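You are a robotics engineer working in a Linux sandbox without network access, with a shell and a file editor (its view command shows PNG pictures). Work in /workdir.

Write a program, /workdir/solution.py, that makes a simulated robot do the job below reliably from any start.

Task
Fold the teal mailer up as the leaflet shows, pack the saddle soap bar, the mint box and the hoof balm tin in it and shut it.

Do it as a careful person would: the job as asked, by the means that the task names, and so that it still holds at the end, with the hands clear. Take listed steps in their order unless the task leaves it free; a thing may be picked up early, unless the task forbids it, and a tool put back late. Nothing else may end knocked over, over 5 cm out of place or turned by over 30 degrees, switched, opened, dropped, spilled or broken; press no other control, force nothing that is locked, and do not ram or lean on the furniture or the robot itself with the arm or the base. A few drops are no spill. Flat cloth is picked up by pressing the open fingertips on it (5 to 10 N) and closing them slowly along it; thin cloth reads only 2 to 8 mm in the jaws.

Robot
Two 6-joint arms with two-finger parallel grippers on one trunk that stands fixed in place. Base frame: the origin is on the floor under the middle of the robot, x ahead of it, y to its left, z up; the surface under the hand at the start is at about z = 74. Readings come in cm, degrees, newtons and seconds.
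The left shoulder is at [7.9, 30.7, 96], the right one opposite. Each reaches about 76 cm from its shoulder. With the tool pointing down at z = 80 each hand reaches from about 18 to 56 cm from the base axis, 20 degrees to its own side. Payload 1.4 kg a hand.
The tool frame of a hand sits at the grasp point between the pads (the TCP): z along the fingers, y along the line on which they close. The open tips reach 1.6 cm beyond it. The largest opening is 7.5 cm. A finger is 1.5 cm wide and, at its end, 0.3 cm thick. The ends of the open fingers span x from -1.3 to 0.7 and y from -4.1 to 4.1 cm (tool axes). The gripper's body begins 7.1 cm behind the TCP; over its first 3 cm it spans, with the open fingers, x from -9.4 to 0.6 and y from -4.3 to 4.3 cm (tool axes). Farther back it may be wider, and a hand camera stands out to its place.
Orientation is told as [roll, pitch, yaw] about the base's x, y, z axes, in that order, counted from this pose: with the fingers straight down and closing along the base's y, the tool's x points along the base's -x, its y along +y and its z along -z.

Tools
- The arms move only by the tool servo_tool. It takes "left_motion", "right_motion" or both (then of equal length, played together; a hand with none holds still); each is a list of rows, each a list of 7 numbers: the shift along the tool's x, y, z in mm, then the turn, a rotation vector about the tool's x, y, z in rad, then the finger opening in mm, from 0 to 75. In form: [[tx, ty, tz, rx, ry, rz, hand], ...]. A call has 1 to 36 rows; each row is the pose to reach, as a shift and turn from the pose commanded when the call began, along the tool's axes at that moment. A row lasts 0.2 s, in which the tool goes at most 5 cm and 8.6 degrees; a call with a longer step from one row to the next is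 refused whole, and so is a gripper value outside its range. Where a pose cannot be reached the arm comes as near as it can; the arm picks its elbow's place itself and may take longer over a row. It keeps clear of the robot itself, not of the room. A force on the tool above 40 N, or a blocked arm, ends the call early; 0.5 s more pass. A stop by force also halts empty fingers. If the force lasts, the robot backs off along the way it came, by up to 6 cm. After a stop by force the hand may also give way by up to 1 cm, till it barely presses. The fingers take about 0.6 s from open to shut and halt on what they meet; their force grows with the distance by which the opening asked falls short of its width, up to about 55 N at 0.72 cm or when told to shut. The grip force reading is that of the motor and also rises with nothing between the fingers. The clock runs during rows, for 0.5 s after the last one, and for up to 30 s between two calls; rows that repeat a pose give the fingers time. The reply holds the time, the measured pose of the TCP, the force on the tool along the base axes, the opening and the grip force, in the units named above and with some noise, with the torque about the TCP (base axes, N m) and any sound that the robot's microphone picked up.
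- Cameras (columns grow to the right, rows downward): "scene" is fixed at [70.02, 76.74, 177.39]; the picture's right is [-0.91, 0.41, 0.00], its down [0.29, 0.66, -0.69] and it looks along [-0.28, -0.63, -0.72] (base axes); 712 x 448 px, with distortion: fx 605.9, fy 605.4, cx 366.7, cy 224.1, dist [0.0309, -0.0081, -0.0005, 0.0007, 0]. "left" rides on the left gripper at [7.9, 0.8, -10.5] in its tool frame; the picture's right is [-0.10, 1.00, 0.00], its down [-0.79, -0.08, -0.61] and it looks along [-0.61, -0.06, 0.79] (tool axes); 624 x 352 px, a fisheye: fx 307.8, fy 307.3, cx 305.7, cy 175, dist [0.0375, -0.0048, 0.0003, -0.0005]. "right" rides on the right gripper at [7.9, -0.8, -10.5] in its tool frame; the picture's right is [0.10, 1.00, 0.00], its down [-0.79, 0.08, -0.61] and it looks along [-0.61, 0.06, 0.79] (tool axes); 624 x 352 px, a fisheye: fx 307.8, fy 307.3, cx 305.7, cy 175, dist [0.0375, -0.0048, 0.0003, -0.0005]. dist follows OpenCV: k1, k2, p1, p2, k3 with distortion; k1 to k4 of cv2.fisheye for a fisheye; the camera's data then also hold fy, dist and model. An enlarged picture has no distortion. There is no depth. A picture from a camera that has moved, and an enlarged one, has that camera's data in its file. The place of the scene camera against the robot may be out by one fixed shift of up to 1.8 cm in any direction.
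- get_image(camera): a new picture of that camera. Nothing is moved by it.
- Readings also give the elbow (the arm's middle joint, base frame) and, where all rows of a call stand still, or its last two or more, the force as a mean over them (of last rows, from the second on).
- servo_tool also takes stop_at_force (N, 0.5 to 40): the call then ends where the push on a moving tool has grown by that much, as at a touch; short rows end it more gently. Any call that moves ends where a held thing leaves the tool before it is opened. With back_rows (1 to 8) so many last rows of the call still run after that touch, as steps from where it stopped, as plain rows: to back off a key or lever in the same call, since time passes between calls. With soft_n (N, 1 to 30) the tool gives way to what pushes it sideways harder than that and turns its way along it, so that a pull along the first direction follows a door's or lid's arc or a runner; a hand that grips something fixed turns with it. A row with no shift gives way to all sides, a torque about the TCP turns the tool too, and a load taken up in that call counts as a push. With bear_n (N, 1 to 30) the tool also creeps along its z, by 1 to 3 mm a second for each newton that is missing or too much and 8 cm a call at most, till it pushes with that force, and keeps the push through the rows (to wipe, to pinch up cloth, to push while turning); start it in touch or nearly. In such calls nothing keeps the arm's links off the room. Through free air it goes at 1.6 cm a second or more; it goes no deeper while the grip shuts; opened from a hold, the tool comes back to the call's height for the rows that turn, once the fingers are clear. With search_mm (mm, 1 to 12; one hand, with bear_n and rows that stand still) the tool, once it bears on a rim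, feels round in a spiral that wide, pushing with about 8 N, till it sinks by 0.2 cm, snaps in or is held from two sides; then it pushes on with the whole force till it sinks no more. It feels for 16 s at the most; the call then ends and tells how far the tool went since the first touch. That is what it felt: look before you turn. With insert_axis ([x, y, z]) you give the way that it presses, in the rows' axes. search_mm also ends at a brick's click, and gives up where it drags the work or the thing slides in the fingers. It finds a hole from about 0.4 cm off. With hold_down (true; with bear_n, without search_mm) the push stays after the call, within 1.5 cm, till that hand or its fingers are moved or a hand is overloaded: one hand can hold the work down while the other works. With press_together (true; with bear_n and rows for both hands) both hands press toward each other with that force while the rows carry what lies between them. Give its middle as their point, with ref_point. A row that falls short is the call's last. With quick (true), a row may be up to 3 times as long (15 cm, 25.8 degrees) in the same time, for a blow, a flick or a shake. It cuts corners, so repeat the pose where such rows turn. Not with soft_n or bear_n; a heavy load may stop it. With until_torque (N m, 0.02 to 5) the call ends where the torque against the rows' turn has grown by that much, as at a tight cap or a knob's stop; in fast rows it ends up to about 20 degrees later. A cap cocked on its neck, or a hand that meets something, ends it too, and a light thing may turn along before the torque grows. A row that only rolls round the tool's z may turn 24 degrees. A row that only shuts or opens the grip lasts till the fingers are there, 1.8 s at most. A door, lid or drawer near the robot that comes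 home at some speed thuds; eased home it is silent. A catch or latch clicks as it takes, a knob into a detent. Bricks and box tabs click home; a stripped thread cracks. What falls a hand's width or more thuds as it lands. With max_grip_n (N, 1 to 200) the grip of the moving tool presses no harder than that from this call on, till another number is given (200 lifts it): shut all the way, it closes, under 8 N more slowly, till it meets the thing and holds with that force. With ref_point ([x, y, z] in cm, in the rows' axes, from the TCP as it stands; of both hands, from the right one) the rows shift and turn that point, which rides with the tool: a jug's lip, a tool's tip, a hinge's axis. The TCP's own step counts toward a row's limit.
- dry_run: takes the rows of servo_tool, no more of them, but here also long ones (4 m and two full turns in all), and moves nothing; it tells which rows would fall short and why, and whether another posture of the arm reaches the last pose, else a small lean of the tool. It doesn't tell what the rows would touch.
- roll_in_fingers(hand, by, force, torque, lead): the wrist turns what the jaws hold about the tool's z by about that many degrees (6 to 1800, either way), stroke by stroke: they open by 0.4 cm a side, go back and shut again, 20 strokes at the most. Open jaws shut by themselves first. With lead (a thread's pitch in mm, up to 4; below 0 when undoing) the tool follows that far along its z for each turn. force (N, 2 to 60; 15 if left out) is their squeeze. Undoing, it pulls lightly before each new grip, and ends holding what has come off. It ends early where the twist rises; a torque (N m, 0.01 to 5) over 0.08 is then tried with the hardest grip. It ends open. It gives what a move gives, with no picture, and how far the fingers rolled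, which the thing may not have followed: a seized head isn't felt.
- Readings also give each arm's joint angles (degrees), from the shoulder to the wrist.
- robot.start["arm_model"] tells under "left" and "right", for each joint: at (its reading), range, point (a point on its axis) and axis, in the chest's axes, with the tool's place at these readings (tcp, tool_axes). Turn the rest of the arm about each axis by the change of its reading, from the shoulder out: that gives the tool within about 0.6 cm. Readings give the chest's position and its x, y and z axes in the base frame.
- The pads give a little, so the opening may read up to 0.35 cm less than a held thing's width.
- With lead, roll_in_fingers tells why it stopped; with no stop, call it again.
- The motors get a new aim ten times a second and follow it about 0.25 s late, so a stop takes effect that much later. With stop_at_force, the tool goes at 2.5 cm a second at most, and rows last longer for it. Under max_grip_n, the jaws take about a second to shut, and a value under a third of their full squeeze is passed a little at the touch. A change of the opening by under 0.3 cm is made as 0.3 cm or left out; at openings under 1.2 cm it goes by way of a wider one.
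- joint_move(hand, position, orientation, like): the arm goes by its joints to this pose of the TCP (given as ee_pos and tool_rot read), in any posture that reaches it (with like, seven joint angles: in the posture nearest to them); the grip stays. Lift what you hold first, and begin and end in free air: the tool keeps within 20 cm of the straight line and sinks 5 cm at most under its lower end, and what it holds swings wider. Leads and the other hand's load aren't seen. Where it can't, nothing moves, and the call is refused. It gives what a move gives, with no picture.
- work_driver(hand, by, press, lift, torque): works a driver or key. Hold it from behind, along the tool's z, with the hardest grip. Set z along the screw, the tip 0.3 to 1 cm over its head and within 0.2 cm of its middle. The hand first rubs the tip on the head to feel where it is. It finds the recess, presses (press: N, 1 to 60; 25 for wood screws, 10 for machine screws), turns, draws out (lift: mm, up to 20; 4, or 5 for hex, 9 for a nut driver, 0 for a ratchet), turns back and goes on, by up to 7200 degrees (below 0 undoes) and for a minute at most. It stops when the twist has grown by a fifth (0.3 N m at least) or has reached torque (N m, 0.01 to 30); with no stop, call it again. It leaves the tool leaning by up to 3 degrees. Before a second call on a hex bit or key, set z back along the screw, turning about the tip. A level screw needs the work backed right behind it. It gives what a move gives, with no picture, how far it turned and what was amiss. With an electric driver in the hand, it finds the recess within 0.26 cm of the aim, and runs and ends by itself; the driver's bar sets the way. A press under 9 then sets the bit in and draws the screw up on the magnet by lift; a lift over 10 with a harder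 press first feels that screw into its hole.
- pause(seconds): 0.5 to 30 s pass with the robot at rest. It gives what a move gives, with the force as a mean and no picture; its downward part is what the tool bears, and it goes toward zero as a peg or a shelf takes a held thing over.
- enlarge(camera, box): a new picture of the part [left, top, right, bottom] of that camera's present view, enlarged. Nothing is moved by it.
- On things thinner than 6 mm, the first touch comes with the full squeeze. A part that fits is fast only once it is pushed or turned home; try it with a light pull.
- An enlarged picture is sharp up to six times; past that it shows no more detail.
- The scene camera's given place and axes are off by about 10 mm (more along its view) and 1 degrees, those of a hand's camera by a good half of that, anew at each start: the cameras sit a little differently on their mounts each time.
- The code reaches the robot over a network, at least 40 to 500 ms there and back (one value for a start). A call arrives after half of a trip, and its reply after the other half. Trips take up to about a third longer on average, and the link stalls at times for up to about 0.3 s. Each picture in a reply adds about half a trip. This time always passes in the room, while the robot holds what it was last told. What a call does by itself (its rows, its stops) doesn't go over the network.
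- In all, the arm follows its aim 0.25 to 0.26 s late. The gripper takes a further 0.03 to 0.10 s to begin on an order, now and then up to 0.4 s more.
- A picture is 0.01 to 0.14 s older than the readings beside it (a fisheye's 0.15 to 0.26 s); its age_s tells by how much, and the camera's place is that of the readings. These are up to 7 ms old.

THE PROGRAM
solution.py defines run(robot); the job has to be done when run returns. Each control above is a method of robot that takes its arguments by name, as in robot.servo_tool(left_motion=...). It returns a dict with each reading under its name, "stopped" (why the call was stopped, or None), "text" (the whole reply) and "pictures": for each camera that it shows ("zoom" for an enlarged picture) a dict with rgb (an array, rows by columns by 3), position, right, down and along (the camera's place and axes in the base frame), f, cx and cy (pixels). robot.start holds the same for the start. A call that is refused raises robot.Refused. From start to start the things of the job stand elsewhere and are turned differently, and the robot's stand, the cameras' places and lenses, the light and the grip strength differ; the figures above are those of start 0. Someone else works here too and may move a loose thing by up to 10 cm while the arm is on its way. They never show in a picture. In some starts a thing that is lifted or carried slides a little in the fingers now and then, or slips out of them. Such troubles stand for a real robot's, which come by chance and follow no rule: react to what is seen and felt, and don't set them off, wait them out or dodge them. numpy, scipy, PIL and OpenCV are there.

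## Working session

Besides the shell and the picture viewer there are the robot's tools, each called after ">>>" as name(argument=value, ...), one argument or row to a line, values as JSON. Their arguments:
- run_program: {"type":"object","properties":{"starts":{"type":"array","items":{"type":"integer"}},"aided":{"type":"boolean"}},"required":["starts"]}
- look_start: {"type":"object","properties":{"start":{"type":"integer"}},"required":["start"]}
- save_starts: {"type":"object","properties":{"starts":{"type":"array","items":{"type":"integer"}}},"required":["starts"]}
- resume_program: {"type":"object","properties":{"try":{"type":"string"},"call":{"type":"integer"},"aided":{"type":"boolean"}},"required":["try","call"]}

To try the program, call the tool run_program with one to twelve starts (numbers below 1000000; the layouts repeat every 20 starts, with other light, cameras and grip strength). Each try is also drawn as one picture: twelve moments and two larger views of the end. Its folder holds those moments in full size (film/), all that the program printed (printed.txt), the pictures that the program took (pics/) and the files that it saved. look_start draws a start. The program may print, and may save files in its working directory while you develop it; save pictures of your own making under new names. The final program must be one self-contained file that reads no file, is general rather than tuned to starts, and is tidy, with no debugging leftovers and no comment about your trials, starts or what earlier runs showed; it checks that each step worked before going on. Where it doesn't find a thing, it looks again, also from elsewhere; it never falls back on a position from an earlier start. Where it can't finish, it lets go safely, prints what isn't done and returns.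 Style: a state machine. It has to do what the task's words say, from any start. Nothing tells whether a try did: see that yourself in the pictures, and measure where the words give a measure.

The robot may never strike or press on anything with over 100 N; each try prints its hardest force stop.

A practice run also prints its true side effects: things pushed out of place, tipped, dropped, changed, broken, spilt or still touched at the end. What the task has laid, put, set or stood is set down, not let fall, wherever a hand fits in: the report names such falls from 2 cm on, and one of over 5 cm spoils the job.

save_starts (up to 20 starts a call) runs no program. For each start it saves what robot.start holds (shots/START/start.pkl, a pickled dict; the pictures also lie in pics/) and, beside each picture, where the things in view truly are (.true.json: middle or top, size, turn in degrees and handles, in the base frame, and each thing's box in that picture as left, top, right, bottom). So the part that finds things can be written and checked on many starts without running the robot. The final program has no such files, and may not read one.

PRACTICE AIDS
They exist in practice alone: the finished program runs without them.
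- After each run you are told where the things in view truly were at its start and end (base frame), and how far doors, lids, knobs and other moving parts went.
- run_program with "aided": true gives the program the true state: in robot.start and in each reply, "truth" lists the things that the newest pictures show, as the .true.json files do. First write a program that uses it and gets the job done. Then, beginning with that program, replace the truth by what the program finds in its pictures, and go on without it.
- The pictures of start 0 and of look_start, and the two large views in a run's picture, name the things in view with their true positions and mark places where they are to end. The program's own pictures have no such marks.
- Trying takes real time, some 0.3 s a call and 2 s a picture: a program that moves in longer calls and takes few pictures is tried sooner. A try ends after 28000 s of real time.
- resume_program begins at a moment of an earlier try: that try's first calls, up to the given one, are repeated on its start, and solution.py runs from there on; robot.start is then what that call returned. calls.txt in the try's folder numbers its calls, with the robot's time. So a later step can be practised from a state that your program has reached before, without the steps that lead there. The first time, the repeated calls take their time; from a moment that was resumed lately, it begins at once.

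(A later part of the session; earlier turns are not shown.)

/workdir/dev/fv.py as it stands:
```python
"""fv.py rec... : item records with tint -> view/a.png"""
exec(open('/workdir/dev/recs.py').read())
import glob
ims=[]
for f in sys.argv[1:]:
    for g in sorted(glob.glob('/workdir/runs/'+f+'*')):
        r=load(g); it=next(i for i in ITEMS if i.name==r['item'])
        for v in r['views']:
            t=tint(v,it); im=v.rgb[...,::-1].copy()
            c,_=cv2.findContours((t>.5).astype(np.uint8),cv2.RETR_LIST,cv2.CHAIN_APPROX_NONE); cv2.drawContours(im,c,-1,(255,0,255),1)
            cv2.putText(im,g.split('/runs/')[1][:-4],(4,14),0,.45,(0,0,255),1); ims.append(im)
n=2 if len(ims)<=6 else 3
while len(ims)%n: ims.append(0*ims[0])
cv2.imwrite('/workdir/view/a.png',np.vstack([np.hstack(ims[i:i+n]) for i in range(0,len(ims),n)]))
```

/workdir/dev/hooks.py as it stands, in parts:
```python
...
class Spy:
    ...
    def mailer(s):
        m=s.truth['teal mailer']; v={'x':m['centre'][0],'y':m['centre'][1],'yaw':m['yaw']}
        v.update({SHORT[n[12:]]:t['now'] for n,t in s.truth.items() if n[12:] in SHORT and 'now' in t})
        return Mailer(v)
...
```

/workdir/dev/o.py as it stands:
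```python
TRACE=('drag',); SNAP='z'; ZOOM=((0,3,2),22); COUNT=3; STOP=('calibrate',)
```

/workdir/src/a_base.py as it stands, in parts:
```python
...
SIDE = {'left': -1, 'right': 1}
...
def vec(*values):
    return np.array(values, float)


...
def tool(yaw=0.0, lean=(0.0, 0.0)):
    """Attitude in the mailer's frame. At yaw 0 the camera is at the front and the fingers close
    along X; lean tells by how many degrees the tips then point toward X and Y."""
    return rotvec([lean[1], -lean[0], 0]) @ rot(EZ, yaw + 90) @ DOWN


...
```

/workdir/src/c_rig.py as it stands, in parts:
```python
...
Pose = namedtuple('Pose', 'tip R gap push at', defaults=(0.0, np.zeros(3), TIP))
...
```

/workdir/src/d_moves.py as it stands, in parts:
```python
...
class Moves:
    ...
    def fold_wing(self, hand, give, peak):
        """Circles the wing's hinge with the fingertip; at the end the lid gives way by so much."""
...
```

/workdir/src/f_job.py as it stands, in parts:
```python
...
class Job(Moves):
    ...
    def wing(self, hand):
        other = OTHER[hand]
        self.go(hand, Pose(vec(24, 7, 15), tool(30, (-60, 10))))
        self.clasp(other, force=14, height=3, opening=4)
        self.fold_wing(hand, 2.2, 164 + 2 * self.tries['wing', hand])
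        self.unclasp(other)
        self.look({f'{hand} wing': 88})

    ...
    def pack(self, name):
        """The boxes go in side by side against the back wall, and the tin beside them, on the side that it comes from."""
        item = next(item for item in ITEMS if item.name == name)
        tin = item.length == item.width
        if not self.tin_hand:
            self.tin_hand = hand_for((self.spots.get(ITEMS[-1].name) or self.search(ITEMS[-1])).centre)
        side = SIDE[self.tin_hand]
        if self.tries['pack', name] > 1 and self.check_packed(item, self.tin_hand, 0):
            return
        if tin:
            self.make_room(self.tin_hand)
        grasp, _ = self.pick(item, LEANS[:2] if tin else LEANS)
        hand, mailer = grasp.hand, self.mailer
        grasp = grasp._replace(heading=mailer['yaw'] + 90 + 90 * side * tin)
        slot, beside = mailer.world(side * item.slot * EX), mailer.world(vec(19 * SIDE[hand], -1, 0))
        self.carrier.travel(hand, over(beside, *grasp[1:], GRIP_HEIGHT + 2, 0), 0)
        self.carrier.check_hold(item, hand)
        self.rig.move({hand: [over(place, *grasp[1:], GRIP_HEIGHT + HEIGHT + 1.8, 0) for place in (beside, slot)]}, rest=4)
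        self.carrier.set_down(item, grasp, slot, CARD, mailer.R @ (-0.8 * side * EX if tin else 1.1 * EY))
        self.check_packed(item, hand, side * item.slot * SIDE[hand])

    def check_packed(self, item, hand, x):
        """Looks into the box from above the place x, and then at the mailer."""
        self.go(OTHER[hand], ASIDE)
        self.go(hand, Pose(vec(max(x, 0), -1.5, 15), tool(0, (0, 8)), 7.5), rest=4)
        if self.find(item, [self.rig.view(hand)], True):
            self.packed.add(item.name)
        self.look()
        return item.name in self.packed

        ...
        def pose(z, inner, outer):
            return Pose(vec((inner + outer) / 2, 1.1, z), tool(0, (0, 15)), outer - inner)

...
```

```bash
cd /workdir; python3 - <<'EOF'
p='src/f_job.py'; s=open(p).read()
s=s.replace("self.check_packed(item, self.tin_hand, 0)","self.check_packed(item, self.tin_hand)")
s=s.replace("self.check_packed(item, hand, side * item.slot * SIDE[hand])","self.check_packed(item, hand)")
s=s.replace('''    def check_packed(self, item, hand, x):
        """Looks into the box from above the place x, and then at the mailer."""''','''    def check_packed(self, item, hand):
        """Looks into the box from above, and then at the mailer."""''')
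s=s.replace("Pose(vec(max(x, 0), -1.5, 15), tool(0, (0, 8)), 7.5)","Pose(vec(2, -1.5, 15), tool(0, (0, 8)), 7.5)")
s=s.replace("self.fold_wing(hand, 2.2, 164 + 2 * self.tries['wing', hand])","self.fold_wing(hand, 2.2, 170)")
open(p,'w').write(s)
EOF
: > dev/o.py; python3 dev/build.py dev/w.py,dev/o.py; cat dev/dry2.py | head -50
```

```text
"""dry2.py layout: runs the job on an ideal robot and reports reach and clearances."""
import sys,glob,json,pickle
exec(open('/workdir/dev/top.py').read().split("if __name__")[0])
def truth(s):
    T={}
    for f in glob.glob(f'/workdir/shots/{s}/pics/*.true.json'):
        d=json.load(open(f)); T.update({t['name']:t for t in (d if isinstance(d,list) else d.get('things',d))})
    return T
VERBOSE='-v' in sys.argv
class DryRig(Rig):
    t=0; job=None
    def play(rig,steps,**o):
        W={}; n=len(next(iter(steps.values()))); rig.t+=n*.2+.9
        def low(k,v,i,what):
            if k not in W or v<W[k][0]: W[k]=(v,i,what)
        f=sys._getframe(1)
        while f.f_code.co_name in ('move','go','play','both','travel','run'): f=f.f_back
        m=rig.job.mailer; tree=m and card_tree(m)
        for i in range(n):
            A={h:cloud(a.side,inverse(a.side,*(a.aim_at(steps[h][i]) if h in steps else a.aim)[:2])[0],a.pose.gap) for h,a in rig.hands.items()}
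            if i%2 and i<n-1: continue
            C={}
            for h,a in rig.hands.items():
                q,mg=a.joints(a.pose); C[h]=c=cloud(a.side,q,a.pose.gap)
                if h not in steps: continue
                low('reach',mg,i,f'{h[0]} {q.round(0)}'); k=c[:,4]>0; z=c[k,2]-c[k,3]-TABLE; low('table',z.min(),i,h[0]+PART[int(c[k,4][z.argmin()])])
                low('platform',min(room(c),room(A[h])),i,h[0])
                if tree and (f.f_code.co_name in Job.__dict__ or f.f_code.co_name in Carrier.__dict__ or f.f_code.co_name!=rig.last or f.f_code.co_name in('hold','clasp','unclasp','let_go','drag')):
                    k=c[:,4]>(0 if f.f_code.co_name not in Job.__dict__ else -1); d,j=tree[0].query(c[k,:3]); d=d-c[k,3]-CARD/2; low('card',d.min(),i,f'{h[0]}{PART[int(c[k,4][d.argmin()])]}/{NAMES[tree[1][j[d.argmin()]]]}')
            for key,a,b in (('hands',C['left'],C['right']),('aims',A['left'],A['right'])):
                low(key,apart(a,b),i,'')
        for h in steps: rig.hands[h].aim=rig.hands[h].aim_at(steps[h][-1])
        rig.last=f.f_code.co_name
        lim={'reach':5,'table':.25,'platform':.8,'hands':2.5,'aims':2,'card':.5}
        bad=[f'{k} {v:.1f}@{i}/{n} {w}' for k,(v,i,w) in W.items() if v<lim[k]]
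        if bad: print(f'   {f.f_code.co_name}:{f.f_lineno}','; '.join(bad))
    def wait(rig,s=.5): rig.t+=s
    def at(rig,h): return rig.hands[h].pose._replace(gap=rig.job.width if rig.laden else .25)
    def view(rig,h,p=None): rig.t+=.5
class DryJob(Job):
    def survey(j):
        for pose in SURVEY: j.both(pose,SQUARE,rest=5)
        j.mailer=j.blank; j.plan=Plan(j.ground); j.lead=j.plan.lead; j.spots=dict(j.true); print([p.origin[:2].tolist()+[p['yaw']] for p in (j.plan.first,j.plan.work)],j.lead)
    def fit_arms(j,b,v): return b
    def measure(j,v): return j.mailer
    def pick(j,item,*a): j.width=item.width; return super().pick(item,*a)
    def find(j,item,v,boxed=False): return j.true[item.name]
    def lock_side(j,h,*a): super().lock_side(h,*a); return True
    def attempt(j,state): print(f't{j.rig.t:.0f}',*state); super().attempt(state)
_set,_fetch=Carrier.set_down,Carrier.fetch
```

>>> run_program(
  starts=[20,23,24,27,28,30,33,34,35,36,38,39],
  aided=true,
)

```text
start 20: the program ran to its end; ended at 1247 s after 457 calls; force stops 0; side effects: prize mints on the floor; picture: runs/109_start20/film.png
truly, at the start (base frame, cm): teal mailer middle [23.3, -9.7, 74.1], turned -127.0 degrees; saddle soap bar middle [62.7, 8.7, 74.9], turned -147.0 degrees; teal mailer inside top [23.6, -10.0, 74.3], turned -127.0 degrees; mint box middle [42.1, 12.4, 74.8], turned 122.0 degrees; hoof balm tin middle [26.0, -44.4, 74.9], turned 56.0 degrees; teal mailer left inner wall middle [35.0, 5.7, 74.1], turned to -0.0 degrees (shut 90.0, open 0.0); teal mailer left wall top middle [33.0, 3.0, 74.1], turned to -0.0 degrees (shut 90.0, open 0.0); teal mailer right lid wing middle [30.1, -28.0, 74.1], turned to 0.0 degrees (shut 90.0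, open 0.0); teal mailer lid middle [36.4, -19.7, 74.1], turned to -0.0 degrees (shut 90.0, open 0.0); teal mailer left outer wall middle [30.9, 0.2, 74.1], turned to -0.0 degrees (shut 90.0, open 0.0); teal mailer back wall middle [29.9, -14.7, 74.1], turned to -0.0 degrees (shut 90.0, open 0.0); teal mailer right back ear middle [23.0, -23.6, 74.1], turned to 0.0 degrees (shut 90.0, open 0.0); teal mailer left front ear middle [23.6, 4.2, 74.1], turned to -0.0 degrees (shut 90.0, open 0.0); teal mailer tuck flap middle [42.6, -24.4, 74.1], turned to -0.0 degrees (shut 90.0, open 0.0); teal mailer left back ear middle [36.6, -5.7, 74.1], turned to 0.0 degrees (shut 90.0, open 0.0); teal mailer left lid wing middle [42.8, -11.3, 74.1], turned to 0.0 degrees (shut 90.0, open 0.0)
truly, at the end (base frame, cm): teal mailer middle [37.9, 5.8, 74.1], turned -87.0 degrees; saddle soap bar middle [37.9, 10.2, 75.2], turned -175.0 degrees; teal mailer inside top [38.3, 5.9, 74.3], turned -87.0 degrees; hoof balm tin middle [26.0, -44.4, 74.9], turned 56.0 degrees; teal mailer right wall top middle [38.3, -3.2, 80.5], turned to 89.5 degrees (shut 90.0, open 0.0); teal mailer left wall top middle [37.5, 14.8, 80.5], turned to 80.0 degrees (shut 90.0, open 0.0); teal mailer right lid wing middle [47.2, -4.2, 83.9], turned to 6.5 degrees (shut 90.0, open 0.0); teal mailer left lid wing middle [46.3, 16.8, 83.7], turned to -0.4 degrees (shut 90.0, open 0.0); teal mailer right outer wall middle [38.4, -3.5, 77.3], turned to 89.6 degrees (shut 90.0, open 0.0); teal mailer right inner wall middle [38.3, -2.8, 77.4], turned to 89.9 degrees (shut 90.0, open 0.0); teal mailer left outer wall middle [37.4, 15.2, 77.3], turned to 89.6 degrees (shut 90.0, open 0.0); teal mailer left inner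 wall middle [37.5, 14.5, 77.5], turned to 99.2 degrees (shut 90.0, open 0.0); teal mailer front wall middle [32.7, 5.6, 77.3], turned to 89.8 degrees (shut 90.0, open 0.0); teal mailer lid middle [46.9, 6.3, 83.7], turned to -48.1 degrees (shut 90.0, open 0.0); teal mailer back wall middle [43.1, 6.1, 77.3], turned to 89.3 degrees (shut 90.0, open 0.0); teal mailer tuck flap middle [52.7, 6.6, 88.9], turned to 0.0 degrees (shut 90.0, open 0.0)
truly, parts that move: teal mailer left inner wall turns from 90 (shut) to 0 (open) degrees: -0 at the start, -0 to 108.1 on the way, 99.2 at the end; teal mailer left wall top turns from 90 (shut) to 0 (open) degrees: -0 at the start, -0 to 99.5 on the way, 80 at the end; teal mailer right lid wing turns from 90 (shut) to 0 (open) degrees: 0 at the start, 0 to 23.2 on the way, 6.5 at the end; teal mailer lid turns from 90 (shut) to 0 (open) degrees: -0 at the start, -87.3 to 2.8 on the way, -48.1 at the end; teal mailer left outer wall turns from 90 (shut) to 0 (open) degrees: -0 at the start, -0 to 90.5 on the way, 89.6 at the end; teal mailer back wall turns from 90 (shut) to 0 (open) degrees: -0 at the start, -0.2 to 158.8 on the way, 89.3 at the end; teal mailer right back ear turns from 90 (shut) to 0 (open) degrees: 0 at the start, -70.4 to 156.6 on the way, 89.4 at the end; teal mailer left front ear turns from 90 (shut) to 0 (open) degrees: -0 at the start, -39.7 to 172 on the way, 89.5 at the end

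start 23: the program ran to its end; ended at 1234 s after 453 calls; force stops 0; side effects: none; picture: runs/109_start23/film.png
truly, at the start (base frame, cm): teal mailer middle [25.2, 0.0, 74.1], turned -106.0 degrees; saddle soap bar middle [54.7, 31.5, 74.9], turned -75.0 degrees; teal mailer inside top [25.6, -0.2, 74.3], turned -106.0 degrees; mint box middle [48.2, 19.9, 74.8], turned 176.0 degrees; hoof balm tin middle [27.1, -41.9, 74.9], turned -137.0 degrees; teal mailer right back ear middle [29.9, -13.1, 74.1], turned to 0.0 degrees (shut 90.0, open 0.0); teal mailer right lid wing middle [38.0, -14.7, 74.1], turned to 0.0 degrees (shut 90.0, open 0.0); teal mailer right outer wall middle [21.7, -12.0, 74.1], turned to -0.0 degrees (shut 90.0, open 0.0); teal mailer left wall top middle [29.6, 15.3, 74.1], turned to -0.0 degrees (shut 90.0, open 0.0); teal mailer back wall middle [33.2, -2.4, 74.1], turned to -0.0 degrees (shut 90.0, open 0.0); teal mailer left outer wall middle [28.7, 12.0, 74.1], turned to -0.0 degrees (shut 90.0, open 0.0); teal mailer right wall top middle [20.7, -15.4, 74.1], turned to -0.0 degrees (shut 90.0, open 0.0); teal mailer left inner wall middle [30.6, 18.6, 74.1], turned to -0.0 degrees (shut 90.0, open 0.0); teal mailer left back ear middle [36.2, 8.5, 74.1], turned to 0.0 degrees (shut 90.0, open 0.0); teal mailer lid middle [41.0, -4.6, 74.1], turned to -0.0 degrees (shut 90.0, open 0.0); teal mailer right inner wall middle [19.8, -18.7, 74.1], turned to -0.0 degrees (shut 90.0, open 0.0)
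truly, at the end (base frame, cm): teal mailer right wall top middle [38.5, -3.9, 80.5], turned to 82.9 degrees (shut 90.0, open 0.0); teal mailer left wall top middle [40.1, 14.1, 80.5], turned to 81.0 degrees (shut 90.0, open 0.0); teal mailer right outer wall middle [38.5, -4.2, 77.3], turned to 89.6 degrees (shut 90.0, open 0.0); teal mailer right inner wall middle [38.5, -3.5, 77.5], turned to 96.4 degrees (shut 90.0, open 0.0); teal mailer left lid wing middle [40.1, 13.3, 77.9], turned to 89.1 degrees (shut 90.0, open 0.0); teal mailer left outer wall middle [40.1, 14.4, 77.3], turned to 89.6 degrees (shut 90.0, open 0.0); teal mailer left inner wall middle [40.0, 13.7, 77.5], turned to 98.2 degrees (shut 90.0, open 0.0); teal mailer lid middle [39.3, 5.1, 80.2], turned to 91.4 degrees (shut 90.0, open 0.0); teal mailer front wall middle [34.1, 5.6, 77.3], turned to 89.2 degrees (shut 90.0, open 0.0); mailer leaflet middle [68.1, -0.6, 87.3], turned -88.0 degrees
truly, parts that move: teal mailer right back ear turns from 90 (shut) to 0 (open) degrees: 0 at the start, -72.5 to 156.9 on the way, 89.5 at the end; teal mailer right lid wing turns from 90 (shut) to 0 (open) degrees: 0 at the start, 0 to 172 on the way, 89.1 at the end; teal mailer right outer wall turns from 90 (shut) to 0 (open) degrees: -0 at the start, -0.1 to 90.5 on the way, 89.6 at the end; teal mailer left wall top turns from 90 (shut) to 0 (open) degrees: -0 at the start, -0.1 to 99.4 on the way, 81 at the end; teal mailer back wall turns from 90 (shut) to 0 (open) degrees: -0 at the start, -0.2 to 159.4 on the way, 91.2 at the end; teal mailer left outer wall turns from 90 (shut) to 0 (open) degrees: -0 at the start, -0 to 90.5 on the way, 89.6 at the end; teal mailer right wall top turns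 from 90 (shut) to 0 (open) degrees: -0 at the start, -0 to 99.8 on the way, 82.9 at the end; teal mailer left inner wall turns from 90 (shut) to 0 (open) degrees: -0 at the start, -0 to 108.5 on the way, 98.2 at the end

start 24: the program ran to its end; ended at 1252 s after 432 calls; force stops 0; side effects: none; picture: runs/109_start24/film.png
truly, at the start (base frame, cm): teal mailer middle [28.5, 1.9, 74.1], turned -127.0 degrees; saddle soap bar middle [53.1, 22.9, 74.9], turned -68.0 degrees; teal mailer inside top [28.8, 1.6, 74.3], turned -127.0 degrees; mint box middle [24.1, 24.9, 74.8], turned -44.0 degrees; hoof balm tin middle [42.1, -35.9, 74.9], turned -6.0 degrees; teal mailer left front ear middle [28.7, 15.8, 74.1], turned to -0.0 degrees (shut 90.0, open 0.0); teal mailer right back ear middle [28.2, -12.0, 74.1], turned to 0.0 degrees (shut 90.0, open 0.0); teal mailer right outer wall middle [21.0, -8.1, 74.1], turned to -0.0 degrees (shut 90.0, open 0.0); teal mailer left outer wall middle [36.0, 11.8, 74.1], turned to -0.0 degrees (shut 90.0, open 0.0); teal mailer right wall top middle [18.9, -10.9, 74.1], turned to -0.0 degrees (shut 90.0, open 0.0); teal mailer left wall top middle [38.1, 14.6, 74.1], turned to -0.0 degrees (shut 90.0, open 0.0); teal mailer back wall middle [35.1, -3.1, 74.1], turned to -0.0 degrees (shut 90.0, open 0.0); teal mailer left inner wall middle [40.2, 17.3, 74.1], turned to -0.0 degrees (shut 90.0, open 0.0); teal mailer front wall middle [21.9, 6.9, 74.1], turned to 0.0 degrees (shut 90.0, open 0.0); teal mailer right inner wall middle [16.8, -13.6, 74.1], turned to -0.0 degrees (shut 90.0, open 0.0); teal mailer right front ear middle [15.2, -2.2, 74.1], turned to -0.0 degrees (shut 90.0, open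 0.0)
truly, at the end (base frame, cm): teal mailer left wall top middle [38.8, 8.7, 80.5], turned to 83.8 degrees (shut 90.0, open 0.0); teal mailer right wall top middle [39.9, -9.3, 80.5], turned to 80.2 degrees (shut 90.0, open 0.0); teal mailer left lid wing middle [39.0, 7.9, 77.9], turned to 89.1 degrees (shut 90.0, open 0.0); teal mailer right lid wing middle [40.0, -8.5, 77.9], turned to 89.1 degrees (shut 90.0, open 0.0); teal mailer left outer wall middle [38.7, 9.0, 77.3], turned to 89.6 degrees (shut 90.0, open 0.0); teal mailer right outer wall middle [39.9, -9.6, 77.3], turned to 89.6 degrees (shut 90.0, open 0.0); teal mailer left inner wall middle [38.8, 8.3, 77.5], turned to 95.5 degrees (shut 90.0, open 0.0); teal mailer right inner wall middle [39.9, -8.9, 77.5], turned to 99.0 degrees (shut 90.0, open 0.0); teal mailer lid middle [39.3, -0.3, 80.2], turned to 91.4 degrees (shut 90.0, open 0.0); teal mailer front wall middle [34.1, -0.6, 77.3], turned to 89.2 degrees (shut 90.0, open 0.0); mailer leaflet middle [73.5, -11.6, 87.3], turned -93.0 degrees
truly, parts that move: teal mailer left front ear turns from 90 (shut) to 0 (open) degrees: -0 at the start, -48.5 to 168.4 on the way, 89.5 at the end; teal mailer right back ear turns from 90 (shut) to 0 (open) degrees: 0 at the start, -72.2 to 151 on the way, 89.5 at the end; teal mailer right outer wall turns from 90 (shut) to 0 (open) degrees: -0 at the start, -0 to 90.5 on the way, 89.6 at the end; teal mailer left outer wall turns from 90 (shut) to 0 (open) degrees: -0 at the start, -0 to 90.7 on the way, 89.6 at the end; teal mailer right wall top turns from 90 (shut) to 0 (open) degrees: -0 at the start, -0 to 99.6 on the way, 80.2 at the end; teal mailer left wall top turns from 90 (shut) to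 0 (open) degrees: -0 at the start, -0 to 99.1 on the way, 83.8 at the end; teal mailer back wall turns from 90 (shut) to 0 (open) degrees: -0 at the start, -0.2 to 159.3 on the way, 91.2 at the end; teal mailer left inner wall turns from 90 (shut) to 0 (open) degrees: -0 at the start, -0 to 109.9 on the way, 95.5 at the end

start 27: the program ran to its end; ended at 1717 s after 372 calls; force stops 0; side effects: none; picture: runs/109_start27/film.png
truly, at the start (base frame, cm): teal mailer middle [38.3, -1.0, 74.1], turned -90.0 degrees; saddle soap bar middle [64.7, 21.2, 74.9], turned -48.0 degrees; teal mailer inside top [38.7, -1.0, 74.3], turned -90.0 degrees; mint box middle [52.5, 30.1, 74.8], turned 78.0 degrees; hoof balm tin middle [36.5, -51.7, 74.9], turned 162.0 degrees; teal mailer right front ear middle [30.0, -12.2, 74.1], turned to -0.0 degrees (shut 90.0, open 0.0); teal mailer right outer wall middle [38.2, -13.5, 74.1], turned to -0.0 degrees (shut 90.0, open 0.0); teal mailer right wall top middle [38.2, -17.0, 74.1], turned to -0.0 degrees (shut 90.0, open 0.0); teal mailer front wall middle [30.0, -0.9, 74.1], turned to 0.0 degrees (shut 90.0, open 0.0); teal mailer right inner wall middle [38.2, -20.4, 74.1], turned to -0.0 degrees (shut 90.0, open 0.0); teal mailer right back ear middle [46.4, -12.3, 74.1], turned to 0.0 degrees (shut 90.0, open 0.0); teal mailer back wall middle [46.6, -1.0, 74.1], turned to -0.0 degrees (shut 90.0, open 0.0); teal mailer left front ear middle [30.2, 10.3, 74.1], turned to -0.0 degrees (shut 90.0, open 0.0); teal mailer right lid wing middle [54.6, -11.6, 74.1], turned to 0.0 degrees (shut 90.0, open 0.0); teal mailer left outer wall middle [38.3, 11.5, 74.1], turned to -0.0 degrees (shut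 90.0, open 0.0); teal mailer lid middle [54.7, -1.1, 74.1], turned to -0.0 degrees (shut 90.0, open 0.0)
truly, at the end (base frame, cm): teal mailer middle [37.0, -13.3, 78.6], turned -84.0 degrees; saddle soap bar middle [40.5, 4.2, 74.9], turned -1.0 degrees; mint box middle [52.5, 30.1, 74.8], turned 78.0 degrees; hoof balm tin middle [36.5, -51.7, 74.9], turned 162.0 degrees; teal mailer front wall middle [37.2, -13.3, 84.6], turned to 90.0 degrees (shut 90.0, open 0.0); teal mailer right front ear middle [39.1, -22.1, 82.6], turned to 89.5 degrees (shut 90.0, open 0.0); teal mailer right wall top middle [43.4, -21.7, 81.7], turned to 80.2 degrees (shut 90.0, open 0.0); teal mailer right inner wall middle [40.8, -21.6, 80.2], turned to 99.0 degrees (shut 90.0, open 0.0); teal mailer right outer wall middle [40.7, -22.3, 80.1], turned to 89.6 degrees (shut 90.0, open 0.0); teal mailer left wall top middle [41.6, -3.8, 81.7], turned to 81.0 degrees (shut 90.0, open 0.0); teal mailer left inner wall middle [39.0, -4.4, 80.2], turned to 98.3 degrees (shut 90.0, open 0.0); teal mailer left outer wall middle [38.8, -3.7, 80.1], turned to 89.6 degrees (shut 90.0, open 0.0); teal mailer back wall middle [42.2, -12.8, 75.6], turned to 90.3 degrees (shut 90.0, open 0.0); teal mailer lid middle [49.8, -12.0, 76.2], turned to -41.1 degrees (shut 90.0, open 0.0); teal mailer right lid wing middle [51.0, -22.4, 76.6], turned to 9.9 degrees (shut 90.0, open 0.0); teal mailer left lid wing middle [48.7, -1.5, 76.1], turned to -1.5 degrees (shut 90.0, open 0.0)
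truly, parts that move: teal mailer right front ear turns from 90 (shut) to 0 (open) degrees: -0 at the start, -55.9 to 172 on the way, 89.5 at the end; teal mailer right outer wall turns from 90 (shut) to 0 (open) degrees: -0 at the start, -0 to 90.7 on the way, 89.6 at the end; teal mailer right wall top turns from 90 (shut) to 0 (open) degrees: -0 at the start, -0 to 98.9 on the way, 80.2 at the end; teal mailer front wall turns from 90 (shut) to 0 (open) degrees: 0 at the start, 0 to 154.3 on the way, 90 at the end; teal mailer right inner wall turns from 90 (shut) to 0 (open) degrees: -0 at the start, -0 to 106.2 on the way, 99 at the end; teal mailer right back ear turns from 90 (shut) to 0 (open) degrees: 0 at the start, -54.3 to 151.6 on the way, 89.5 at the end; teal mailer back wall turns from 90 (shut) to 0 (open) degrees: -0 at the start, -0.2 to 154 on the way, 90.3 at the end; teal mailer left front ear turns from 90 (shut) to 0 (open) degrees: -0 at the start, -55.9 to 169.7 on the way, 89.5 at the end

start 28: the program ran to its end; ended at 1330 s after 464 calls; force stops 0; side effects: none; picture: runs/109_start28/film.png
truly, at the start (base frame, cm): teal mailer middle [35.4, -6.7, 74.1], turned -123.0 degrees; saddle soap bar middle [54.4, 21.2, 74.9], turned -51.0 degrees; teal mailer inside top [35.7, -6.9, 74.3], turned -123.0 degrees; mint box middle [29.9, 14.4, 74.8], turned 143.0 degrees; hoof balm tin middle [47.3, -35.0, 74.9], turned -69.0 degrees; teal mailer right back ear middle [36.1, -20.6, 74.1], turned to 0.0 degrees (shut 90.0, open 0.0); teal mailer right outer wall middle [28.6, -17.1, 74.1], turned to -0.0 degrees (shut 90.0, open 0.0); teal mailer right wall top middle [26.7, -20.1, 74.1], turned to -0.0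 degrees (shut 90.0, open 0.0); teal mailer left front ear middle [34.7, 7.2, 74.1], turned to -0.0 degrees (shut 90.0, open 0.0); teal mailer right inner wall middle [24.8, -22.9, 74.1], turned to -0.0 degrees (shut 90.0, open 0.0); teal mailer right lid wing middle [43.4, -24.5, 74.1], turned to 0.0 degrees (shut 90.0, open 0.0); teal mailer back wall middle [42.4, -11.2, 74.1], turned to -0.0 degrees (shut 90.0, open 0.0); teal mailer right front ear middle [22.4, -11.6, 74.1], turned to -0.0 degrees (shut 90.0, open 0.0); teal mailer left outer wall middle [42.3, 3.8, 74.1], turned to -0.0 degrees (shut 90.0, open 0.0); teal mailer left wall top middle [44.2, 6.7, 74.1], turned to -0.0 degrees (shut 90.0, open 0.0); teal mailer front wall middle [28.5, -2.2, 74.1], turned to 0.0 degrees (shut 90.0, open 0.0)
truly, at the end (base frame, cm): teal mailer left wall top middle [39.2, 7.0, 80.5], turned to 87.4 degrees (shut 90.0, open 0.0); teal mailer right wall top middle [39.0, -11.1, 80.5], turned to 83.1 degrees (shut 90.0, open 0.0); teal mailer left lid wing middle [39.4, 6.2, 77.9], turned to 89.1 degrees (shut 90.0, open 0.0); teal mailer left outer wall middle [39.2, 7.3, 77.3], turned to 89.6 degrees (shut 90.0, open 0.0); teal mailer right lid wing middle [39.1, -10.3, 77.9], turned to 89.1 degrees (shut 90.0, open 0.0); teal mailer right outer wall middle [39.0, -11.4, 77.3], turned to 89.6 degrees (shut 90.0, open 0.0); teal mailer left inner wall middle [39.2, 6.6, 77.4], turned to 92.0 degrees (shut 90.0, open 0.0); teal mailer right inner wall middle [39.0, -10.7, 77.5], turned to 96.2 degrees (shut 90.0, open 0.0); teal mailer lid middle [39.1, -2.1, 80.2], turned to 91.4 degrees (shut 90.0, open 0.0); teal mailer front wall middle [33.9, -2.0, 77.3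], turned to 89.2 degrees (shut 90.0, open 0.0); teal mailer tuck flap middle [34.2, -2.0, 77.2], turned to 88.2 degrees (shut 90.0, open 0.0); teal mailer back wall middle [44.2, -2.1, 77.3], turned to 91.2 degrees (shut 90.0, open 0.0); mailer leaflet middle [74.2, 1.6, 87.3], turned -86.0 degrees
truly, parts that move: teal mailer right back ear turns from 90 (shut) to 0 (open) degrees: 0 at the start, -73.3 to 152 on the way, 89.5 at the end; teal mailer right outer wall turns from 90 (shut) to 0 (open) degrees: -0 at the start, -0 to 90.5 on the way, 89.6 at the end; teal mailer right wall top turns from 90 (shut) to 0 (open) degrees: -0 at the start, -0 to 99.5 on the way, 83.1 at the end; teal mailer left front ear turns from 90 (shut) to 0 (open) degrees: -0 at the start, -40.3 to 171.1 on the way, 89.5 at the end; teal mailer right inner wall turns from 90 (shut) to 0 (open) degrees: -0 at the start, -0 to 98.9 on the way, 96.2 at the end; teal mailer right lid wing turns from 90 (shut) to 0 (open) degrees: 0 at the start, 0 to 165.4 on the way, 89.1 at the end; teal mailer back wall turns from 90 (shut) to 0 (open) degrees: -0 at the start, -0.1 to 159.6 on the way, 91.2 at the end; teal mailer right front ear turns from 90 (shut) to 0 (open) degrees: -0 at the start, -40.3 to 167.2 on the way, 89.5 at the end

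start 30: the program ran to its end; ended at 1204 s after 472 calls; force stops 0; side effects: none; picture: runs/109_start30/film.png
truly, at the start (base frame, cm): teal mailer middle [37.2, 0.3, 74.1], turned -128.0 degrees; saddle soap bar middle [48.9, 30.4, 74.9], turned 56.0 degrees; teal mailer inside top [37.5, 0.1, 74.3], turned -128.0 degrees; mint box middle [60.0, 27.3, 74.8], turned 177.0 degrees; hoof balm tin middle [60.9, -21.6, 74.9], turned 68.0 degrees; teal mailer right outer wall middle [29.5, -9.5, 74.1], turned to -0.0 degrees (shut 90.0, open 0.0); teal mailer right wall top middle [27.3, -12.2, 74.1], turned to -0.0 degrees (shut 90.0, open 0.0); teal mailer right back ear middle [36.7, -13.5, 74.1], turned to 0.0 degrees (shut 90.0, open 0.0); teal mailer right inner wall middle [25.2, -14.9, 74.1], turned to -0.0 degrees (shut 90.0, open 0.0); teal mailer right front ear middle [23.8, -3.5, 74.1], turned to -0.0 degrees (shut 90.0, open 0.0); teal mailer right lid wing middle [43.6, -18.1, 74.1], turned to 0.0 degrees (shut 90.0, open 0.0); teal mailer back wall middle [43.7, -4.8, 74.1], turned to -0.0 degrees (shut 90.0, open 0.0); teal mailer left front ear middle [37.8, 14.2, 74.1], turned to -0.0 degrees (shut 90.0, open 0.0); teal mailer front wall middle [30.7, 5.5, 74.1], turned to 0.0 degrees (shut 90.0, open 0.0); teal mailer lid middle [50.1, -9.8, 74.1], turned to -0.0 degrees (shut 90.0, open 0.0); teal mailer left inner wall middle [49.2, 15.6, 74.1], turned to -0.0 degrees (shut 90.0, open 0.0)
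truly, at the end (base frame, cm): teal mailer right wall top middle [39.9, -7.3, 80.5], turned to 80.8 degrees (shut 90.0, open 0.0); teal mailer left wall top middle [39.8, 10.8, 80.5], turned to 80.1 degrees (shut 90.0, open 0.0); teal mailer right outer wall middle [39.9, -7.6, 77.3], turned to 89.6 degrees (shut 90.0, open 0.0); teal mailer right inner wall middle [39.9, -6.9, 77.5], turned to 98.4 degrees (shut 90.0, open 0.0); teal mailer left lid wing middle [39.9, 10.0, 77.9], turned to 89.1 degrees (shut 90.0, open 0.0); teal mailer left outer wall middle [39.8, 11.1, 77.3], turned to 89.6 degrees (shut 90.0, open 0.0); teal mailer left inner wall middle [39.8, 10.4, 77.5], turned to 99.1 degrees (shut 90.0, open 0.0); teal mailer lid middle [39.9, 1.7, 80.2], turned to 91.3 degrees (shut 90.0, open 0.0); teal mailer front wall middle [34.7, 1.7, 77.3], turned to 89.2 degrees (shut 90.0, open 0.0)
truly, parts that move: teal mailer right outer wall turns from 90 (shut) to 0 (open) degrees: -0 at the start, -0 to 90.6 on the way, 89.6 at the end; teal mailer right wall top turns from 90 (shut) to 0 (open) degrees: -0 at the start, -0 to 99.2 on the way, 80.8 at the end; teal mailer right back ear turns from 90 (shut) to 0 (open) degrees: 0 at the start, -63.6 to 155.6 on the way, 89.5 at the end; teal mailer right inner wall turns from 90 (shut) to 0 (open) degrees: -0 at the start, -0 to 108.3 on the way, 98.4 at the end; teal mailer right front ear turns from 90 (shut) to 0 (open) degrees: -0 at the start, -38.7 to 166.6 on the way, 89.5 at the end; teal mailer right lid wing turns from 90 (shut) to 0 (open) degrees: 0 at the start, 0 to 172 on the way, 89.1 at the end; teal mailer back wall turns from 90 (shut) to 0 (open) degrees: -0 at the start, -0.2 to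 156.8 on the way, 91.2 at the end; teal mailer left front ear turns from 90 (shut) to 0 (open) degrees: -0 at the start, -38.7 to 172 on the way, 89.5 at the end

start 33: the program ran to its end; ended at 1101 s after 439 calls; force stops 0; side effects: none; picture: runs/109_start33/film.png
truly, at the start (base frame, cm): teal mailer middle [46.1, -6.3, 74.1], turned -85.0 degrees; saddle soap bar middle [61.1, 27.3, 74.9], turned 45.0 degrees; teal mailer inside top [46.5, -6.3, 74.3], turned -85.0 degrees; mint box middle [44.0, 29.5, 74.8], turned -121.0 degrees; hoof balm tin middle [54.3, -38.4, 74.9], turned 53.0 degrees; teal mailer left front ear middle [37.0, 4.2, 74.1], turned to -0.0 degrees (shut 90.0, open 0.0); teal mailer left inner wall middle [44.5, 13.0, 74.1], turned to -0.0 degrees (shut 90.0, open 0.0); teal mailer left wall top middle [44.7, 9.6, 74.1], turned to -0.0 degrees (shut 90.0, open 0.0); teal mailer left outer wall middle [45.0, 6.2, 74.1], turned to -0.0 degrees (shut 90.0, open 0.0); teal mailer right front ear middle [38.9, -18.2, 74.1], turned to -0.0 degrees (shut 90.0, open 0.0); teal mailer front wall middle [37.9, -7.0, 74.1], turned to 0.0 degrees (shut 90.0, open 0.0); teal mailer right outer wall middle [47.1, -18.7, 74.1], turned to -0.0 degrees (shut 90.0, open 0.0); teal mailer left back ear middle [53.3, 5.6, 74.1], turned to 0.0 degrees (shut 90.0, open 0.0); teal mailer right wall top middle [47.4, -22.2, 74.1], turned to -0.0 degrees (shut 90.0, open 0.0); teal mailer right inner wall middle [47.7, -25.6, 74.1], turned to -0.0 degrees (shut 90.0, open 0.0); teal mailer right back ear middle [55.2, -16.8, 74.1], turned to 0.0 degrees (shut 90.0, open 0.0)
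truly, at the end (base frame, cm): teal mailer left wall top middle [41.2, 8.3, 80.5], turned to 80.6 degrees (shut 90.0, open 0.0); teal mailer right wall top middle [40.7, -9.8, 80.5], turned to 83.8 degrees (shut 90.0, open 0.0); teal mailer left lid wing middle [41.3, 7.5, 77.9], turned to 89.3 degrees (shut 90.0, open 0.0); teal mailer left outer wall middle [41.2, 8.6, 77.3], turned to 89.6 degrees (shut 90.0, open 0.0); teal mailer right lid wing middle [40.9, -8.9, 77.9], turned to 90.6 degrees (shut 90.0, open 0.0); teal mailer right outer wall middle [40.7, -10.1, 77.3], turned to 89.6 degrees (shut 90.0, open 0.0); teal mailer left inner wall middle [41.2, 7.9, 77.5], turned to 98.6 degrees (shut 90.0, open 0.0); teal mailer right inner wall middle [40.7, -9.4, 77.5], turned to 95.5 degrees (shut 90.0, open 0.0); teal mailer lid middle [41.0, -0.7, 80.2], turned to 91.4 degrees (shut 90.0, open 0.0); teal mailer front wall middle [35.8, -0.6, 77.3], turned to 89.2 degrees (shut 90.0, open 0.0); teal mailer tuck flap middle [36.1, -0.6, 77.2], turned to 88.2 degrees (shut 90.0, open 0.0); teal mailer back wall middle [46.0, -0.9, 77.3], turned to 91.2 degrees (shut 90.0, open 0.0)
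truly, parts that move: teal mailer left front ear turns from 90 (shut) to 0 (open) degrees: -0 at the start, -51.6 to 169.1 on the way, 89.5 at the end; teal mailer left inner wall turns from 90 (shut) to 0 (open) degrees: -0 at the start, -0 to 105.1 on the way, 98.6 at the end; teal mailer left wall top turns from 90 (shut) to 0 (open) degrees: -0 at the start, -0 to 99.2 on the way, 80.6 at the end; teal mailer left outer wall turns from 90 (shut) to 0 (open) degrees: -0 at the start, -0 to 90.4 on the way, 89.6 at the end; teal mailer right front ear turns from 90 (shut) to 0 (open) degrees: -0 at the start, -51.6 to 161.7 on the way, 89.5 at the end; teal mailer front wall turns from 90 (shut) to 0 (open) degrees: 0 at the start, 0 to 153.1 on the way, 89.2 at the end; teal mailer right outer wall turns from 90 (shut) to 0 (open) degrees: -0 at the start, -0 to 90.5 on the way, 89.6 at the end; teal mailer left back ear turns from 90 (shut) to 0 (open) degrees: 0 at the start, -32.3 to 157.5 on the way, 89.5 at the end

start 34: the program ran to its end; ended at 1188 s after 466 calls; force stops 0; side effects: none; picture: runs/109_start34/film.png
truly, at the start (base frame, cm): teal mailer middle [25.6, 11.7, 74.1], turned -61.0 degrees; saddle soap bar middle [40.1, 39.2, 74.9], turned 44.0 degrees; teal mailer inside top [25.9, 11.9, 74.3], turned -61.0 degrees; mint box middle [56.0, 42.5, 74.8], turned -89.0 degrees; hoof balm tin middle [21.3, -24.8, 74.9], turned -38.0 degrees; teal mailer right outer wall middle [31.6, 0.7, 74.1], turned to -0.0 degrees (shut 90.0, open 0.0); teal mailer right front ear middle [23.9, -2.1, 74.1], turned to -0.0 degrees (shut 90.0, open 0.0); teal mailer right wall top middle [33.3, -2.3, 74.1], turned to -0.0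 degrees (shut 90.0, open 0.0); teal mailer front wall middle [18.3, 7.7, 74.1], turned to 0.0 degrees (shut 90.0, open 0.0); teal mailer right inner wall middle [34.9, -5.3, 74.1], turned to -0.0 degrees (shut 90.0, open 0.0); teal mailer right back ear middle [38.1, 5.8, 74.1], turned to 0.0 degrees (shut 90.0, open 0.0); teal mailer back wall middle [32.8, 15.7, 74.1], turned to -0.0 degrees (shut 90.0, open 0.0); teal mailer right lid wing middle [45.0, 10.4, 74.1], turned to 0.0 degrees (shut 90.0, open 0.0); teal mailer left lid wing middle [34.8, 28.8, 74.1], turned to 0.0 degrees (shut 90.0, open 0.0); teal mailer left front ear middle [13.0, 17.6, 74.1], turned to -0.0 degrees (shut 90.0, open 0.0); teal mailer left back ear middle [27.2, 25.5, 74.1], turned to 0.0 degrees (shut 90.0, open 0.0)
truly, at the end (base frame, cm): teal mailer right wall top middle [38.0, -8.9, 80.5], turned to 81.0 degrees (shut 90.0, open 0.0); teal mailer left wall top middle [38.6, 9.1, 80.5], turned to 80.8 degrees (shut 90.0, open 0.0); teal mailer right lid wing middle [38.2, -8.1, 77.9], turned to 89.1 degrees (shut 90.0, open 0.0); teal mailer right outer wall middle [38.0, -9.2, 77.3], turned to 89.6 degrees (shut 90.0, open 0.0); teal mailer right inner wall middle [38.0, -8.5, 77.5], turned to 98.3 degrees (shut 90.0, open 0.0); teal mailer left lid wing middle [38.7, 8.3, 77.9], turned to 89.5 degrees (shut 90.0, open 0.0); teal mailer left outer wall middle [38.6, 9.5, 77.3], turned to 89.6 degrees (shut 90.0, open 0.0); teal mailer left inner wall middle [38.6, 8.8, 77.5], turned to 98.5 degrees (shut 90.0, open 0.0); teal mailer lid middle [38.3, 0.1, 80.2], turned to 91.4 degrees (shut 90.0, open 0.0); teal mailer front wall middle [33.1, 0.3, 77.3], turned to 89.2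 degrees (shut 90.0, open 0.0); teal mailer tuck flap middle [33.4, 0.3, 77.2], turned to 88.2 degrees (shut 90.0, open 0.0); mailer leaflet middle [71.1, 12.8, 87.3], turned -91.0 degrees
truly, parts that move: teal mailer right outer wall turns from 90 (shut) to 0 (open) degrees: -0 at the start, -0 to 90.6 on the way, 89.6 at the end; teal mailer right front ear turns from 90 (shut) to 0 (open) degrees: -0 at the start, -31.8 to 166.8 on the way, 89.5 at the end; teal mailer right wall top turns from 90 (shut) to 0 (open) degrees: -0 at the start, -0 to 98.5 on the way, 81 at the end; teal mailer front wall turns from 90 (shut) to 0 (open) degrees: 0 at the start, 0 to 148 on the way, 89.2 at the end; teal mailer right inner wall turns from 90 (shut) to 0 (open) degrees: -0 at the start, -0 to 107.8 on the way, 98.3 at the end; teal mailer right back ear turns from 90 (shut) to 0 (open) degrees: 0 at the start, -59 to 153.9 on the way, 89.5 at the end; teal mailer back wall turns from 90 (shut) to 0 (open) degrees: -0 at the start, -0.1 to 155.4 on the way, 91.2 at the end; teal mailer right lid wing turns from 90 (shut) to 0 (open) degrees: 0 at the start, 0 to 159.5 on the way, 89.1 at the end

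start 35: the program ran to its end; ended at 1108 s after 412 calls; force stops 0; side effects: none; picture: runs/109_start35/film.png
truly, at the start (base frame, cm): teal mailer middle [41.1, -5.1, 74.1], turned -107.0 degrees; saddle soap bar middle [51.4, 27.9, 74.9], turned -77.0 degrees; teal mailer inside top [41.5, -5.3, 74.3], turned -107.0 degrees; mint box middle [31.2, 31.8, 74.8], turned -25.0 degrees; hoof balm tin middle [59.9, -30.1, 74.9], turned 177.0 degrees; teal mailer right front ear middle [30.0, -13.5, 74.1], turned to -0.0 degrees (shut 90.0, open 0.0); teal mailer right outer wall middle [37.4, -17.1, 74.1], turned to -0.0 degrees (shut 90.0, open 0.0); teal mailer front wall middle [33.2, -2.7, 74.1], turned to 0.0 degrees (shut 90.0, open 0.0); teal mailer left front ear middle [36.6, 8.0, 74.1], turned to -0.0 degrees (shut 90.0, open 0.0); teal mailer right wall top middle [36.4, -20.4, 74.1], turned to -0.0 degrees (shut 90.0, open 0.0); teal mailer left inner wall middle [46.8, 13.4, 74.1], turned to -0.0 degrees (shut 90.0, open 0.0); teal mailer right inner wall middle [35.4, -23.7, 74.1], turned to -0.0 degrees (shut 90.0, open 0.0); teal mailer left wall top middle [45.8, 10.1, 74.1], turned to -0.0 degrees (shut 90.0, open 0.0); teal mailer left outer wall middle [44.8, 6.8, 74.1], turned to -0.0 degrees (shut 90.0, open 0.0); teal mailer right back ear middle [45.5, -18.3, 74.1], turned to 0.0 degrees (shut 90.0, open 0.0); teal mailer back wall middle [49.0, -7.6, 74.1], turned to -0.0 degrees (shut 90.0, open 0.0)
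truly, at the end (base frame, cm): teal mailer right wall top middle [39.5, -8.1, 80.5], turned to 82.1 degrees (shut 90.0, open 0.0); teal mailer left wall top middle [39.7, 9.9, 80.5], turned to 80.5 degrees (shut 90.0, open 0.0); teal mailer left lid wing middle [39.8, 9.1, 77.9], turned to 89.1 degrees (shut 90.0, open 0.0); teal mailer right lid wing middle [39.7, -7.3, 77.9], turned to 90.3 degrees (shut 90.0, open 0.0); teal mailer right outer wall middle [39.5, -8.5, 77.3], turned to 89.6 degrees (shut 90.0, open 0.0); teal mailer left outer wall middle [39.7, 10.2, 77.3], turned to 89.6 degrees (shut 90.0, open 0.0); teal mailer left inner wall middle [39.7, 9.5, 77.5], turned to 98.7 degrees (shut 90.0, open 0.0); teal mailer right inner wall middle [39.5, -7.8, 77.5], turned to 97.2 degrees (shut 90.0, open 0.0); teal mailer lid middle [39.6, 0.9, 80.2], turned to 91.4 degrees (shut 90.0, open 0.0); teal mailer front wall middle [34.4, 0.9, 77.3], turned to 89.2 degrees (shut 90.0, open 0.0); teal mailer tuck flap middle [34.7, 0.9, 77.2], turned to 88.2 degrees (shut 90.0, open 0.0)
truly, parts that move: teal mailer right front ear turns from 90 (shut) to 0 (open) degrees: -0 at the start, -34.9 to 167.8 on the way, 89.5 at the end; teal mailer right outer wall turns from 90 (shut) to 0 (open) degrees: -0 at the start, -0 to 90.5 on the way, 89.6 at the end; teal mailer front wall turns from 90 (shut) to 0 (open) degrees: 0 at the start, 0 to 148.8 on the way, 89.2 at the end; teal mailer left front ear turns from 90 (shut) to 0 (open) degrees: -0 at the start, -34.9 to 172 on the way, 89.5 at the end; teal mailer right wall top turns from 90 (shut) to 0 (open) degrees: -0 at the start, -0 to 99.5 on the way, 82.1 at the end; teal mailer left inner wall turns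 from 90 (shut) to 0 (open) degrees: -0 at the start, -0 to 107.6 on the way, 98.7 at the end; teal mailer right inner wall turns from 90 (shut) to 0 (open) degrees: -0 at the start, -0 to 104.4 on the way, 97.2 at the end; teal mailer left wall top turns from 90 (shut) to 0 (open) degrees: -0 at the start, -0.1 to 99.3 on the way, 80.5 at the end

start 36: the program ran to its end; ended at 1136 s after 451 calls; force stops 0; side effects: none; picture: runs/109_start36/film.png
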